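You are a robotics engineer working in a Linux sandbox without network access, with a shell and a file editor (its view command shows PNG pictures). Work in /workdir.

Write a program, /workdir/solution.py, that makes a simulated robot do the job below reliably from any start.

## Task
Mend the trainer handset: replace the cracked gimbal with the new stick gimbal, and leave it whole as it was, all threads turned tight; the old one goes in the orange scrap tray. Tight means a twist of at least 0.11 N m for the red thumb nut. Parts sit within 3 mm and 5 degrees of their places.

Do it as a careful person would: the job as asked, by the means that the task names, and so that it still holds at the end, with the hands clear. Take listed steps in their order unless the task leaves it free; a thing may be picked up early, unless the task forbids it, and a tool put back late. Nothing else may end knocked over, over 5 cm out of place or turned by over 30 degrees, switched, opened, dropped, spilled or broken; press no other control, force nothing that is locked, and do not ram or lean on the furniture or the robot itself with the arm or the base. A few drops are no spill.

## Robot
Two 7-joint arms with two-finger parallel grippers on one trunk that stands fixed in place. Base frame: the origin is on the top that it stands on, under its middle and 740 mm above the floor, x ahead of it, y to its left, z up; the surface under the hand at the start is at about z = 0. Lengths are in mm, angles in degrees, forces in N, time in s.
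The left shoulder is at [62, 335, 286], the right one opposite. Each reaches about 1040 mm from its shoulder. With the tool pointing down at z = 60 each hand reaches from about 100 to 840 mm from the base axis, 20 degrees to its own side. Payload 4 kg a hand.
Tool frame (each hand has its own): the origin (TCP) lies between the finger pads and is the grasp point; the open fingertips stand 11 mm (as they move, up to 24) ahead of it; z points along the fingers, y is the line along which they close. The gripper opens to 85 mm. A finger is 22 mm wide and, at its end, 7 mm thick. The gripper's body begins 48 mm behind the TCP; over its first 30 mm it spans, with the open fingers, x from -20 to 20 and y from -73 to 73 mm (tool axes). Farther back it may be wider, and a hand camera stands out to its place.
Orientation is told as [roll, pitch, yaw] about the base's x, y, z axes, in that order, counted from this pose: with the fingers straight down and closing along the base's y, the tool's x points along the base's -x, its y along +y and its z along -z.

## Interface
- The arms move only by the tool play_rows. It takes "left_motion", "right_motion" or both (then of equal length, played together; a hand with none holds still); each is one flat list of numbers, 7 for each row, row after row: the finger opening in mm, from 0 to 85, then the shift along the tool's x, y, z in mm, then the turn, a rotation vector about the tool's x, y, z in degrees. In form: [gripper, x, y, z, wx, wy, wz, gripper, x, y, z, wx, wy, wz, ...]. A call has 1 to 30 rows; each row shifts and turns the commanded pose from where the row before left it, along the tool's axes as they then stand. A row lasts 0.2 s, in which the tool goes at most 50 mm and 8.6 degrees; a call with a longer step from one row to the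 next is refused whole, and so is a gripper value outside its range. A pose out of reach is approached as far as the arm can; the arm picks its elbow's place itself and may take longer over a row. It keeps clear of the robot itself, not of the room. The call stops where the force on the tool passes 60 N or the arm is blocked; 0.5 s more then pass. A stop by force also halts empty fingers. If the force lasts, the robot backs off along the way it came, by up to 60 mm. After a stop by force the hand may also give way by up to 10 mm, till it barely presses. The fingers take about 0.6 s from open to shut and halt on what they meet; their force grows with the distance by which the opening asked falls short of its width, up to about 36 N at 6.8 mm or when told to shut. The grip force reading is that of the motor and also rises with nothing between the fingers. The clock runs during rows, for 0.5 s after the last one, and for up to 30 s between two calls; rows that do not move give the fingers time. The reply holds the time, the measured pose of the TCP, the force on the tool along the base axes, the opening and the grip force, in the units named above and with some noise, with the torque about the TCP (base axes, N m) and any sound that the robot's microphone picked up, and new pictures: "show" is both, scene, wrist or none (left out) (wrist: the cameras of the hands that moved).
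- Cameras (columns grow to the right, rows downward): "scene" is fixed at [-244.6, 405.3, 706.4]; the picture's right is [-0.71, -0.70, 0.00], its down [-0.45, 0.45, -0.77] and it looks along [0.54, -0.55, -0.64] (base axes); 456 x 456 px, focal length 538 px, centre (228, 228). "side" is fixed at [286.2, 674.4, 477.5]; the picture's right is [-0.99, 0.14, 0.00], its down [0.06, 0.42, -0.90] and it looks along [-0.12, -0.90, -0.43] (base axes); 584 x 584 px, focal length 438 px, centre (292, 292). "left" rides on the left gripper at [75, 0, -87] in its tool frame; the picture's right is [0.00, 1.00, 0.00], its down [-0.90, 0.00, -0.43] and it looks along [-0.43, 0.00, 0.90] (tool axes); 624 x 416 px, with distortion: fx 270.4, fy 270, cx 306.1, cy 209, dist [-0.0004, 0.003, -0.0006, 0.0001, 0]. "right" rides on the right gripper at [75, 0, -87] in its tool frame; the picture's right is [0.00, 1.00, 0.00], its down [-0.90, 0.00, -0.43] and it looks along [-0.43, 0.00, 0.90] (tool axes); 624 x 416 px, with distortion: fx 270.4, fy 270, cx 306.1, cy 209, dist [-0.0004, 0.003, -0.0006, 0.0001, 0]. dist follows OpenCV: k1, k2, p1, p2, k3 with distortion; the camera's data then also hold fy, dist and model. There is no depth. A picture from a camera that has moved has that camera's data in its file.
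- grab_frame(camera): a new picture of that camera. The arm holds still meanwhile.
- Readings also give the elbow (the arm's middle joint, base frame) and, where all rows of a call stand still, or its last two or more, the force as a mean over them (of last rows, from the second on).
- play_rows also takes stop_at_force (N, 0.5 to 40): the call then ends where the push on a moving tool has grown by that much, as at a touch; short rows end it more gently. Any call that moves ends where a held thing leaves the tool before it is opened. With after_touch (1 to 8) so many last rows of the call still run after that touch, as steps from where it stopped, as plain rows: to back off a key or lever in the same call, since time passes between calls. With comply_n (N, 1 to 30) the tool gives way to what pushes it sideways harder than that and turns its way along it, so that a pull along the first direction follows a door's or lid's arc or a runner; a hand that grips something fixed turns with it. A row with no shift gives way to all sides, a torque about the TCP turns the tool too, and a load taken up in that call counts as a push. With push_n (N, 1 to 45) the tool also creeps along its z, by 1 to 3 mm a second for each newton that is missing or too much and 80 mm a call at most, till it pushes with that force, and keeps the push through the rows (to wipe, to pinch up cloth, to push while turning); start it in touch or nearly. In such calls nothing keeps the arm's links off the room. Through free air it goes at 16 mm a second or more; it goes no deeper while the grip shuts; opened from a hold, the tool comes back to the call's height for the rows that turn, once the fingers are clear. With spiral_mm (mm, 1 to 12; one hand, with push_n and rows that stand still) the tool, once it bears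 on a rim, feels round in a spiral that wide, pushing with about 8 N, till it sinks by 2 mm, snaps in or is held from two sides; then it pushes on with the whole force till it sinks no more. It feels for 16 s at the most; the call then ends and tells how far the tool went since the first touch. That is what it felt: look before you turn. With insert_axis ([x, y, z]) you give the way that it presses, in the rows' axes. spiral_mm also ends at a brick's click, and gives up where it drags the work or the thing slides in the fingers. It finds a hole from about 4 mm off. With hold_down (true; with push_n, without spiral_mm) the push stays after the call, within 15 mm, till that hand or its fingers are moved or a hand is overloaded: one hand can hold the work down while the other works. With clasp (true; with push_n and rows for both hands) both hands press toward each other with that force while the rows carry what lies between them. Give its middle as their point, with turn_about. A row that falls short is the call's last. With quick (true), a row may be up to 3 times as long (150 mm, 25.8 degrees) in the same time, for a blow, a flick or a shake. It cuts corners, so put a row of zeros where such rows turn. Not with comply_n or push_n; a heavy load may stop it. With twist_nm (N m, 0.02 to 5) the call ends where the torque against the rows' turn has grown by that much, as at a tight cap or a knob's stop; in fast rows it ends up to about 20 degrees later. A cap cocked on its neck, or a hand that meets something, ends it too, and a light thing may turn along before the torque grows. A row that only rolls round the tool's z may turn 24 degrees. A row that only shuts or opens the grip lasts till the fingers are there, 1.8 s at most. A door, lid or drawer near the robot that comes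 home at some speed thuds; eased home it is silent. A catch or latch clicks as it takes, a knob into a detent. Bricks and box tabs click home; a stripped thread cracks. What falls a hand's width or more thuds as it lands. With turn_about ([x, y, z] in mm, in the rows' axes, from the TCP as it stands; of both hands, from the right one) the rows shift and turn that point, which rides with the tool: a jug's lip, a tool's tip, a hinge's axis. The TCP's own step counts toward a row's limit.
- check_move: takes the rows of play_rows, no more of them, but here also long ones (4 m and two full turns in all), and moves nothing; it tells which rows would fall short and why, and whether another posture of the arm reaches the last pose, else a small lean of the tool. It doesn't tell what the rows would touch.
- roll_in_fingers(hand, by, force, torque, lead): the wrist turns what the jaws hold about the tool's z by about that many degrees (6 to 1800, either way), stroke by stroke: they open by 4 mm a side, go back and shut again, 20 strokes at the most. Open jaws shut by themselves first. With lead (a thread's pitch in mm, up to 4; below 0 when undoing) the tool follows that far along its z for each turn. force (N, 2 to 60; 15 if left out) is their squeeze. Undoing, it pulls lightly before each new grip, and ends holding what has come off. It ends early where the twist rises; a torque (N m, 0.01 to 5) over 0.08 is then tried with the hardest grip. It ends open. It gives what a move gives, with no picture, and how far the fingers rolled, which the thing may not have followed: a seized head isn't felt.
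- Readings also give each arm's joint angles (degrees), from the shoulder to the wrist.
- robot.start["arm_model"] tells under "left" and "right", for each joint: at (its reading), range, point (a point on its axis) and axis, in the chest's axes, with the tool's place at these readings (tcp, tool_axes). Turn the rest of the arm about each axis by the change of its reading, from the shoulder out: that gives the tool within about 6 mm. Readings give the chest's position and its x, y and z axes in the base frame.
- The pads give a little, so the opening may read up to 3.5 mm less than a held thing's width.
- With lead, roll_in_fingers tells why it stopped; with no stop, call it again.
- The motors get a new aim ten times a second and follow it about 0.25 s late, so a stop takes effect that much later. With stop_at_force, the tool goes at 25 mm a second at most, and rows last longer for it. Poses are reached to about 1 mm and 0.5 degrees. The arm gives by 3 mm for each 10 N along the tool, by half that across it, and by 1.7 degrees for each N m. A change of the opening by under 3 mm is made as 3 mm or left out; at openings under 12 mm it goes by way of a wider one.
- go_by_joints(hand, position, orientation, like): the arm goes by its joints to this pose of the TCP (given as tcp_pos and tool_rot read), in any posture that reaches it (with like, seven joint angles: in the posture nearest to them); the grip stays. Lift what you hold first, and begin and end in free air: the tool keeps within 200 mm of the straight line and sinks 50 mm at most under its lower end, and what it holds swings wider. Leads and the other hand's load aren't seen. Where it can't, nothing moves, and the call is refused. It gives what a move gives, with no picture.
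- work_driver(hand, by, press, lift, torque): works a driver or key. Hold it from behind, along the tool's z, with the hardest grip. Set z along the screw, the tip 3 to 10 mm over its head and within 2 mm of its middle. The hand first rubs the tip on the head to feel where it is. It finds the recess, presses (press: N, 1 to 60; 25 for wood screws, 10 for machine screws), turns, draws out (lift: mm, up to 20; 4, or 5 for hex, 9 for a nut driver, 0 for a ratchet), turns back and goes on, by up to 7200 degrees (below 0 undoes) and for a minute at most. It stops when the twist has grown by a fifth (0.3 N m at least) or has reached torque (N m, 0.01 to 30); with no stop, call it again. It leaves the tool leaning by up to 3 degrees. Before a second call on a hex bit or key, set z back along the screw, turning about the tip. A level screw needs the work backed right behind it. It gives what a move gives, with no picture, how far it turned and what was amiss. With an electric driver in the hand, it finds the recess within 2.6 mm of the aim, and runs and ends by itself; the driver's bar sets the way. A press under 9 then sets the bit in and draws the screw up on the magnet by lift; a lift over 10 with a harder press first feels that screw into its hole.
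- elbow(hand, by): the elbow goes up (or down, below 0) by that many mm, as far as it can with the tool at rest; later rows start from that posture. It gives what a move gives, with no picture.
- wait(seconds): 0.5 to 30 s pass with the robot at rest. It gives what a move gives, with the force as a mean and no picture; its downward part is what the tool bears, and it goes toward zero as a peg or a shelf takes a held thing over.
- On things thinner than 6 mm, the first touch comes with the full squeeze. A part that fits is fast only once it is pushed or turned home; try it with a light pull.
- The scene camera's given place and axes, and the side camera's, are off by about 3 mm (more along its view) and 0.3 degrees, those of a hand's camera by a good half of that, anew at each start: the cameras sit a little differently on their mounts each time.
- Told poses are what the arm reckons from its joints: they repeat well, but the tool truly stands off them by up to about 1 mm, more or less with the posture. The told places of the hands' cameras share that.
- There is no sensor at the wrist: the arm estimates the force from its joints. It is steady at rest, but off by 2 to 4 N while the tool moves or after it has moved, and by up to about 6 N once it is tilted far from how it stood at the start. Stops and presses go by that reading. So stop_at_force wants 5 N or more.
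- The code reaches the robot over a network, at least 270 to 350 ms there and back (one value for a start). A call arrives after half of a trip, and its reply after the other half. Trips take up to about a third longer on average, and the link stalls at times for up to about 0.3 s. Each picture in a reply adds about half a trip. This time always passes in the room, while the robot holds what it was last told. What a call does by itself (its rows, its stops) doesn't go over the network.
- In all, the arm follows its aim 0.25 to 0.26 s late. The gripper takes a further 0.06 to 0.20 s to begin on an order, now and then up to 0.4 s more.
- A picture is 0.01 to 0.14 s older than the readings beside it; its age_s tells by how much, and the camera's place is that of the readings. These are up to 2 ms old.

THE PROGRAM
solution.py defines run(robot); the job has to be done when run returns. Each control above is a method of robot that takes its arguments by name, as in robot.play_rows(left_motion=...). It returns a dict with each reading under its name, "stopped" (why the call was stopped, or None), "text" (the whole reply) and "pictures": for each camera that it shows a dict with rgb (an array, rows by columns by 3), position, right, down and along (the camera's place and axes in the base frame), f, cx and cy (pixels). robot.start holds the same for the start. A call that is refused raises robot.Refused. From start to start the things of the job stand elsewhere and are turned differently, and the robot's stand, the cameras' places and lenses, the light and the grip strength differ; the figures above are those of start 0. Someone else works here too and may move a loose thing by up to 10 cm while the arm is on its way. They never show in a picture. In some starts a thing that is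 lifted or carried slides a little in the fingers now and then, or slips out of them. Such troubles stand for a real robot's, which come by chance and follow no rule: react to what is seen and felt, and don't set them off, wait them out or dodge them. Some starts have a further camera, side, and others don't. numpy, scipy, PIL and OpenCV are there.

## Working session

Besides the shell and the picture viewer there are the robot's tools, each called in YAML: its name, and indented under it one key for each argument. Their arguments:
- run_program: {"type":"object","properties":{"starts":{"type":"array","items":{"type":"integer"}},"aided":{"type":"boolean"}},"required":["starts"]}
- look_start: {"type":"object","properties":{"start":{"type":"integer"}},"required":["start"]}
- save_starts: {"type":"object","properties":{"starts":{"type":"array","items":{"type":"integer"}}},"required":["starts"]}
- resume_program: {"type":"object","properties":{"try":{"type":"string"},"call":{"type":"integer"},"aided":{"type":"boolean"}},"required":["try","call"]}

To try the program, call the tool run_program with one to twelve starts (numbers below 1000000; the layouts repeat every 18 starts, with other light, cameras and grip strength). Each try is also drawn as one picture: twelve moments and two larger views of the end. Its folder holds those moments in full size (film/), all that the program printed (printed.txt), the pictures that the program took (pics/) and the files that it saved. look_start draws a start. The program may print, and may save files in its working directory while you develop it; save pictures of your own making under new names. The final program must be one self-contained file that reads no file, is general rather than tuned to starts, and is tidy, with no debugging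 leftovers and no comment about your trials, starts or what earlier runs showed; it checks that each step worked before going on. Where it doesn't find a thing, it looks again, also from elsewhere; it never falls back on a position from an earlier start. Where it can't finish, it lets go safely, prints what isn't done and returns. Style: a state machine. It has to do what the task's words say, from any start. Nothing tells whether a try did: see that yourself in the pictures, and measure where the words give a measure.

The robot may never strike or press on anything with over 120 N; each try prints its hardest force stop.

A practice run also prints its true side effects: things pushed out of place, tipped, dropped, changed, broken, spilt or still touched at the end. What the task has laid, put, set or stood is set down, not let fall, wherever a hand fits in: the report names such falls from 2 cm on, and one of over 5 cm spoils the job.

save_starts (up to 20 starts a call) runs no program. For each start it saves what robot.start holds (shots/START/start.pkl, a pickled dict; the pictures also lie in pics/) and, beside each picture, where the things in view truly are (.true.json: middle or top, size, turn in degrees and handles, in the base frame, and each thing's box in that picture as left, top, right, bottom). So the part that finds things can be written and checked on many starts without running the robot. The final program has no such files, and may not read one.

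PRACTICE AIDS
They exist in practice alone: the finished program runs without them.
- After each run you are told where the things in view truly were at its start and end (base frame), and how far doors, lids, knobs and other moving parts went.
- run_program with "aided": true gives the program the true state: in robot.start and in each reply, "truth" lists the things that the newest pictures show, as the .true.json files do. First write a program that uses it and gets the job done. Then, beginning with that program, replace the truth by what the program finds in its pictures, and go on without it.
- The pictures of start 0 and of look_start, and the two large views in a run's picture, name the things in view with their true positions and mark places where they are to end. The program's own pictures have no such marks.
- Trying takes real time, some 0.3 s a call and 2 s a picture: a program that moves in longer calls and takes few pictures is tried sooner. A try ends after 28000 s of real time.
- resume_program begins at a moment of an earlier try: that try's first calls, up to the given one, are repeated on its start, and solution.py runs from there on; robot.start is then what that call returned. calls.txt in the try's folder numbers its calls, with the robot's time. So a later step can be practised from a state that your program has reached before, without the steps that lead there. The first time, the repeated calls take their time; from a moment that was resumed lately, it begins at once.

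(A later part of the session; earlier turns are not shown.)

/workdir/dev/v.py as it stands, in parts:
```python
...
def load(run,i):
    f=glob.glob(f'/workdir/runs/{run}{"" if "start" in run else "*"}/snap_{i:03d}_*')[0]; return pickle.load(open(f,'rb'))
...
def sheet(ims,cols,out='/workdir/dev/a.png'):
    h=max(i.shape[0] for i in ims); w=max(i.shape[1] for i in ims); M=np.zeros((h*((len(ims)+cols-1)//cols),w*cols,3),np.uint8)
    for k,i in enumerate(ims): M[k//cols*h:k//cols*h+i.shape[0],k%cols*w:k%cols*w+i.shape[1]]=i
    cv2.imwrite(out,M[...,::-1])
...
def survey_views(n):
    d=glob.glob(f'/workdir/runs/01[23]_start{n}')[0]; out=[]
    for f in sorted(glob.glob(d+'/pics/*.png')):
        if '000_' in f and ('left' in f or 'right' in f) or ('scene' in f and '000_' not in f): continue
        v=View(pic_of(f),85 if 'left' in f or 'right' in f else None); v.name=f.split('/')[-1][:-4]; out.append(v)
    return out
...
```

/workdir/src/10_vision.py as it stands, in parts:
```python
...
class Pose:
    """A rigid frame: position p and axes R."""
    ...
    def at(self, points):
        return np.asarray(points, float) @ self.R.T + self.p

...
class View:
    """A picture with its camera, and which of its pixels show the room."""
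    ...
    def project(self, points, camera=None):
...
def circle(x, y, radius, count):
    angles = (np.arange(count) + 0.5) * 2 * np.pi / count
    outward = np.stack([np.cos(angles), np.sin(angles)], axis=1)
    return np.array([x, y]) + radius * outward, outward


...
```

View /workdir/dev/a.png

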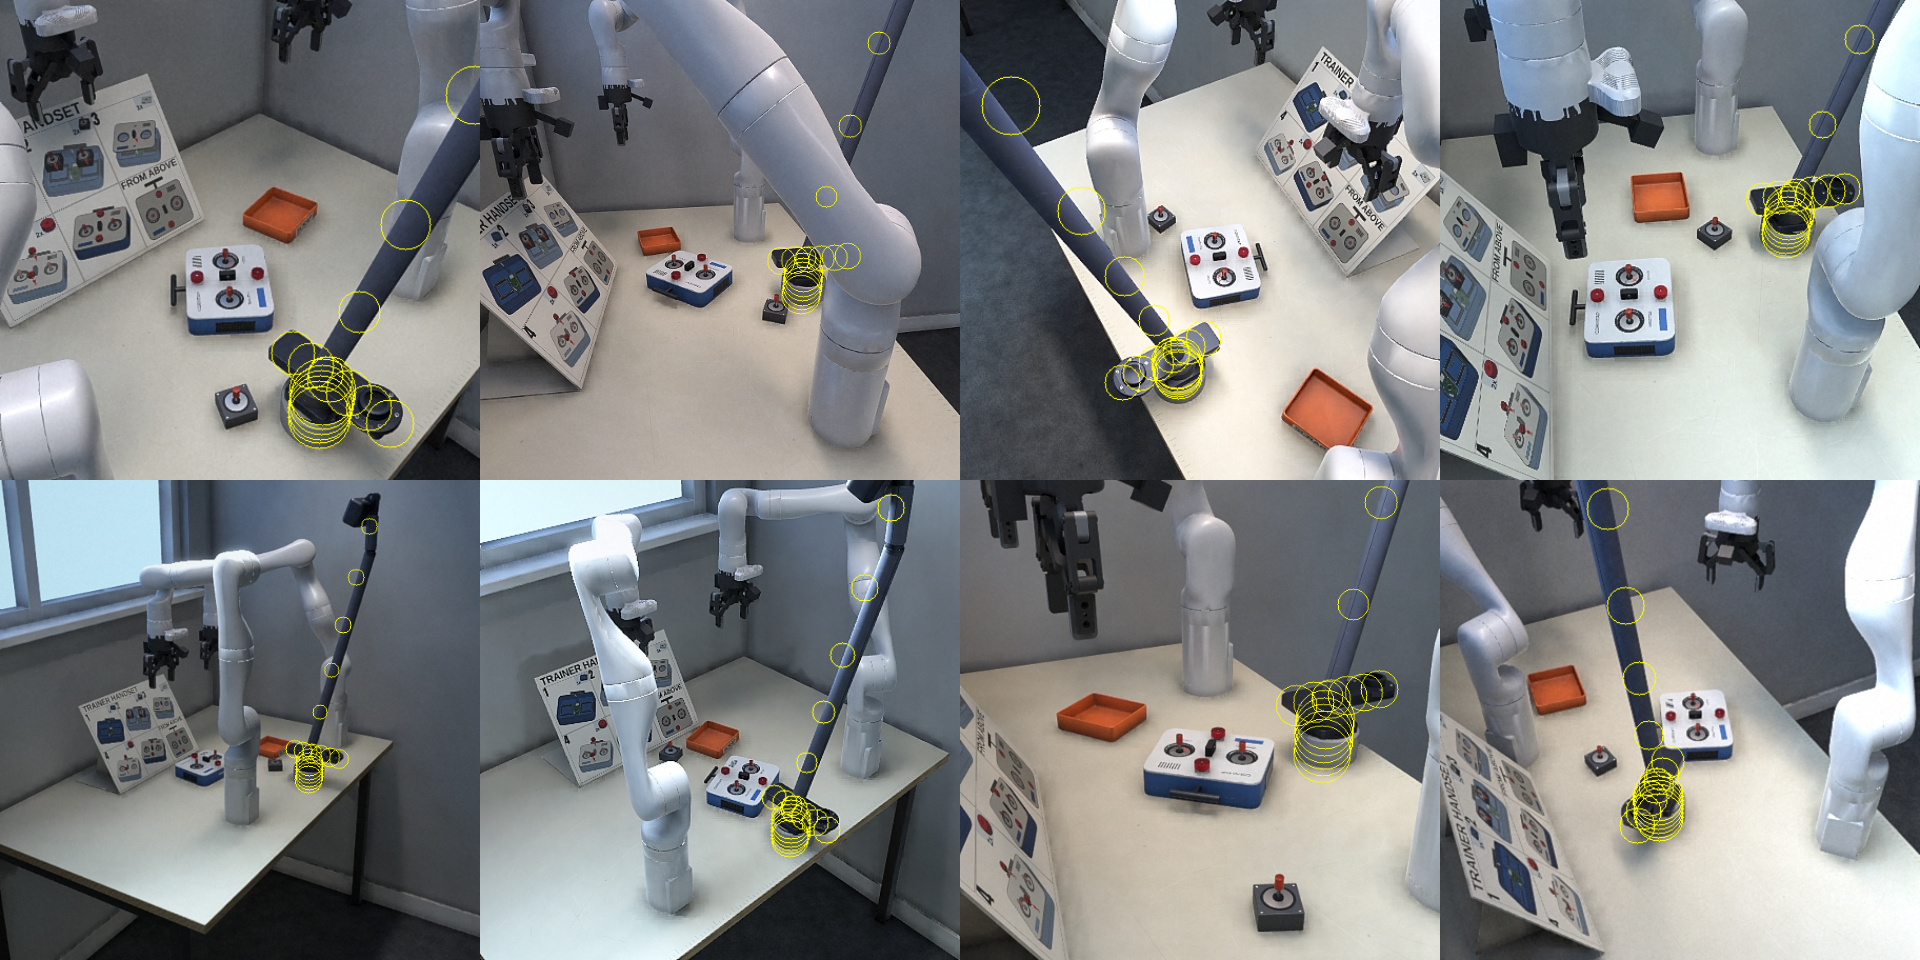

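```bash
cd /workdir && python3 - <<'E'
exec(open('/workdir/dev/v.py').read())
B=np.array([(0, 30, 0, 18), (0, -30, 0, 18), (0, 45, 55, 28), (0, -45, 55, 28), (0, 0, 100, 45),
    (-80, 0, 98, 28), (52, 0, 120, 28), (-60,0,185,35),(0, 0, 170, 48), (0, 0, 240, 48), (0, 0, 310, 52)], float)
ims=[]
for n,c,h in ((9,'scene','left'),(11,'scene','right'),(0,'side','right'),(16,'scene','right'),(12,'scene','right'),(17,'scene','left'),(13,'scene','right'),(6,'scene','left')):
    s=pickle.load(open(f'shots/{n}/start.pkl','rb')); p=s['pictures'][c]; v=View(p); k=2; im=cv2.resize((255*(p['rgb']/255)**.6).astype(np.uint8),None,fx=k,fy=k,interpolation=cv2.INTER_CUBIC)
    H=Pose(s[h+'_tcp_pos'],np.eye(3))
    for b in B:
        P=H.at(b[:3]); u=v.project([P])[0]*k; cv2.circle(im,tuple(u.astype(int)),int(k*b[3]*v.focal[0]/((P-v.camera.p)@v.camera.R[:,2])),(255,255,0),1)
    u=(v.project([H.at([0,0,100])])[0]*k).astype(int); im=np.pad(im,((240,240),(240,240),(0,0)))[max(0,u[1]):max(0,u[1])+480,max(0,u[0]):max(0,u[0])+480]
    ims.append(im)
sheet(ims,4)
E
cat > dev/t_floor.py <<'E'
exec(open('/workdir/dev/v.py').read())
XS,YS=np.arange(-400,900,5.),np.arange(-1000,1000,5.)
def bare(view,seed):
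    logs=np.log(cv2.GaussianBlur(view.image[...,:3],(0,0),0.8)+12)
    slope=np.hypot(*(cv2.Sobel(logs,-1,*o)/8 for o in((1,0),(0,1)))).max(axis=2)
    return slope
ims=[]
for n in (2,3,12,15,16,0):
    for v in survey_views(n)[2:][:4]:
        s=bare(v,None); im=np.dstack([(s>0.008)*100+(s>0.012)*60+(s>0.02)*95]*3).astype(np.uint8); im[...,2]=v.clear*0+im[...,2]*v.clear
        ims.append(cv2.resize(im,None,fx=.75,fy=.75,interpolation=cv2.INTER_AREA))
sheet(ims,4,'dev/b.png')
E
python3 dev/t_floor.py
```

```text
(no output)
```

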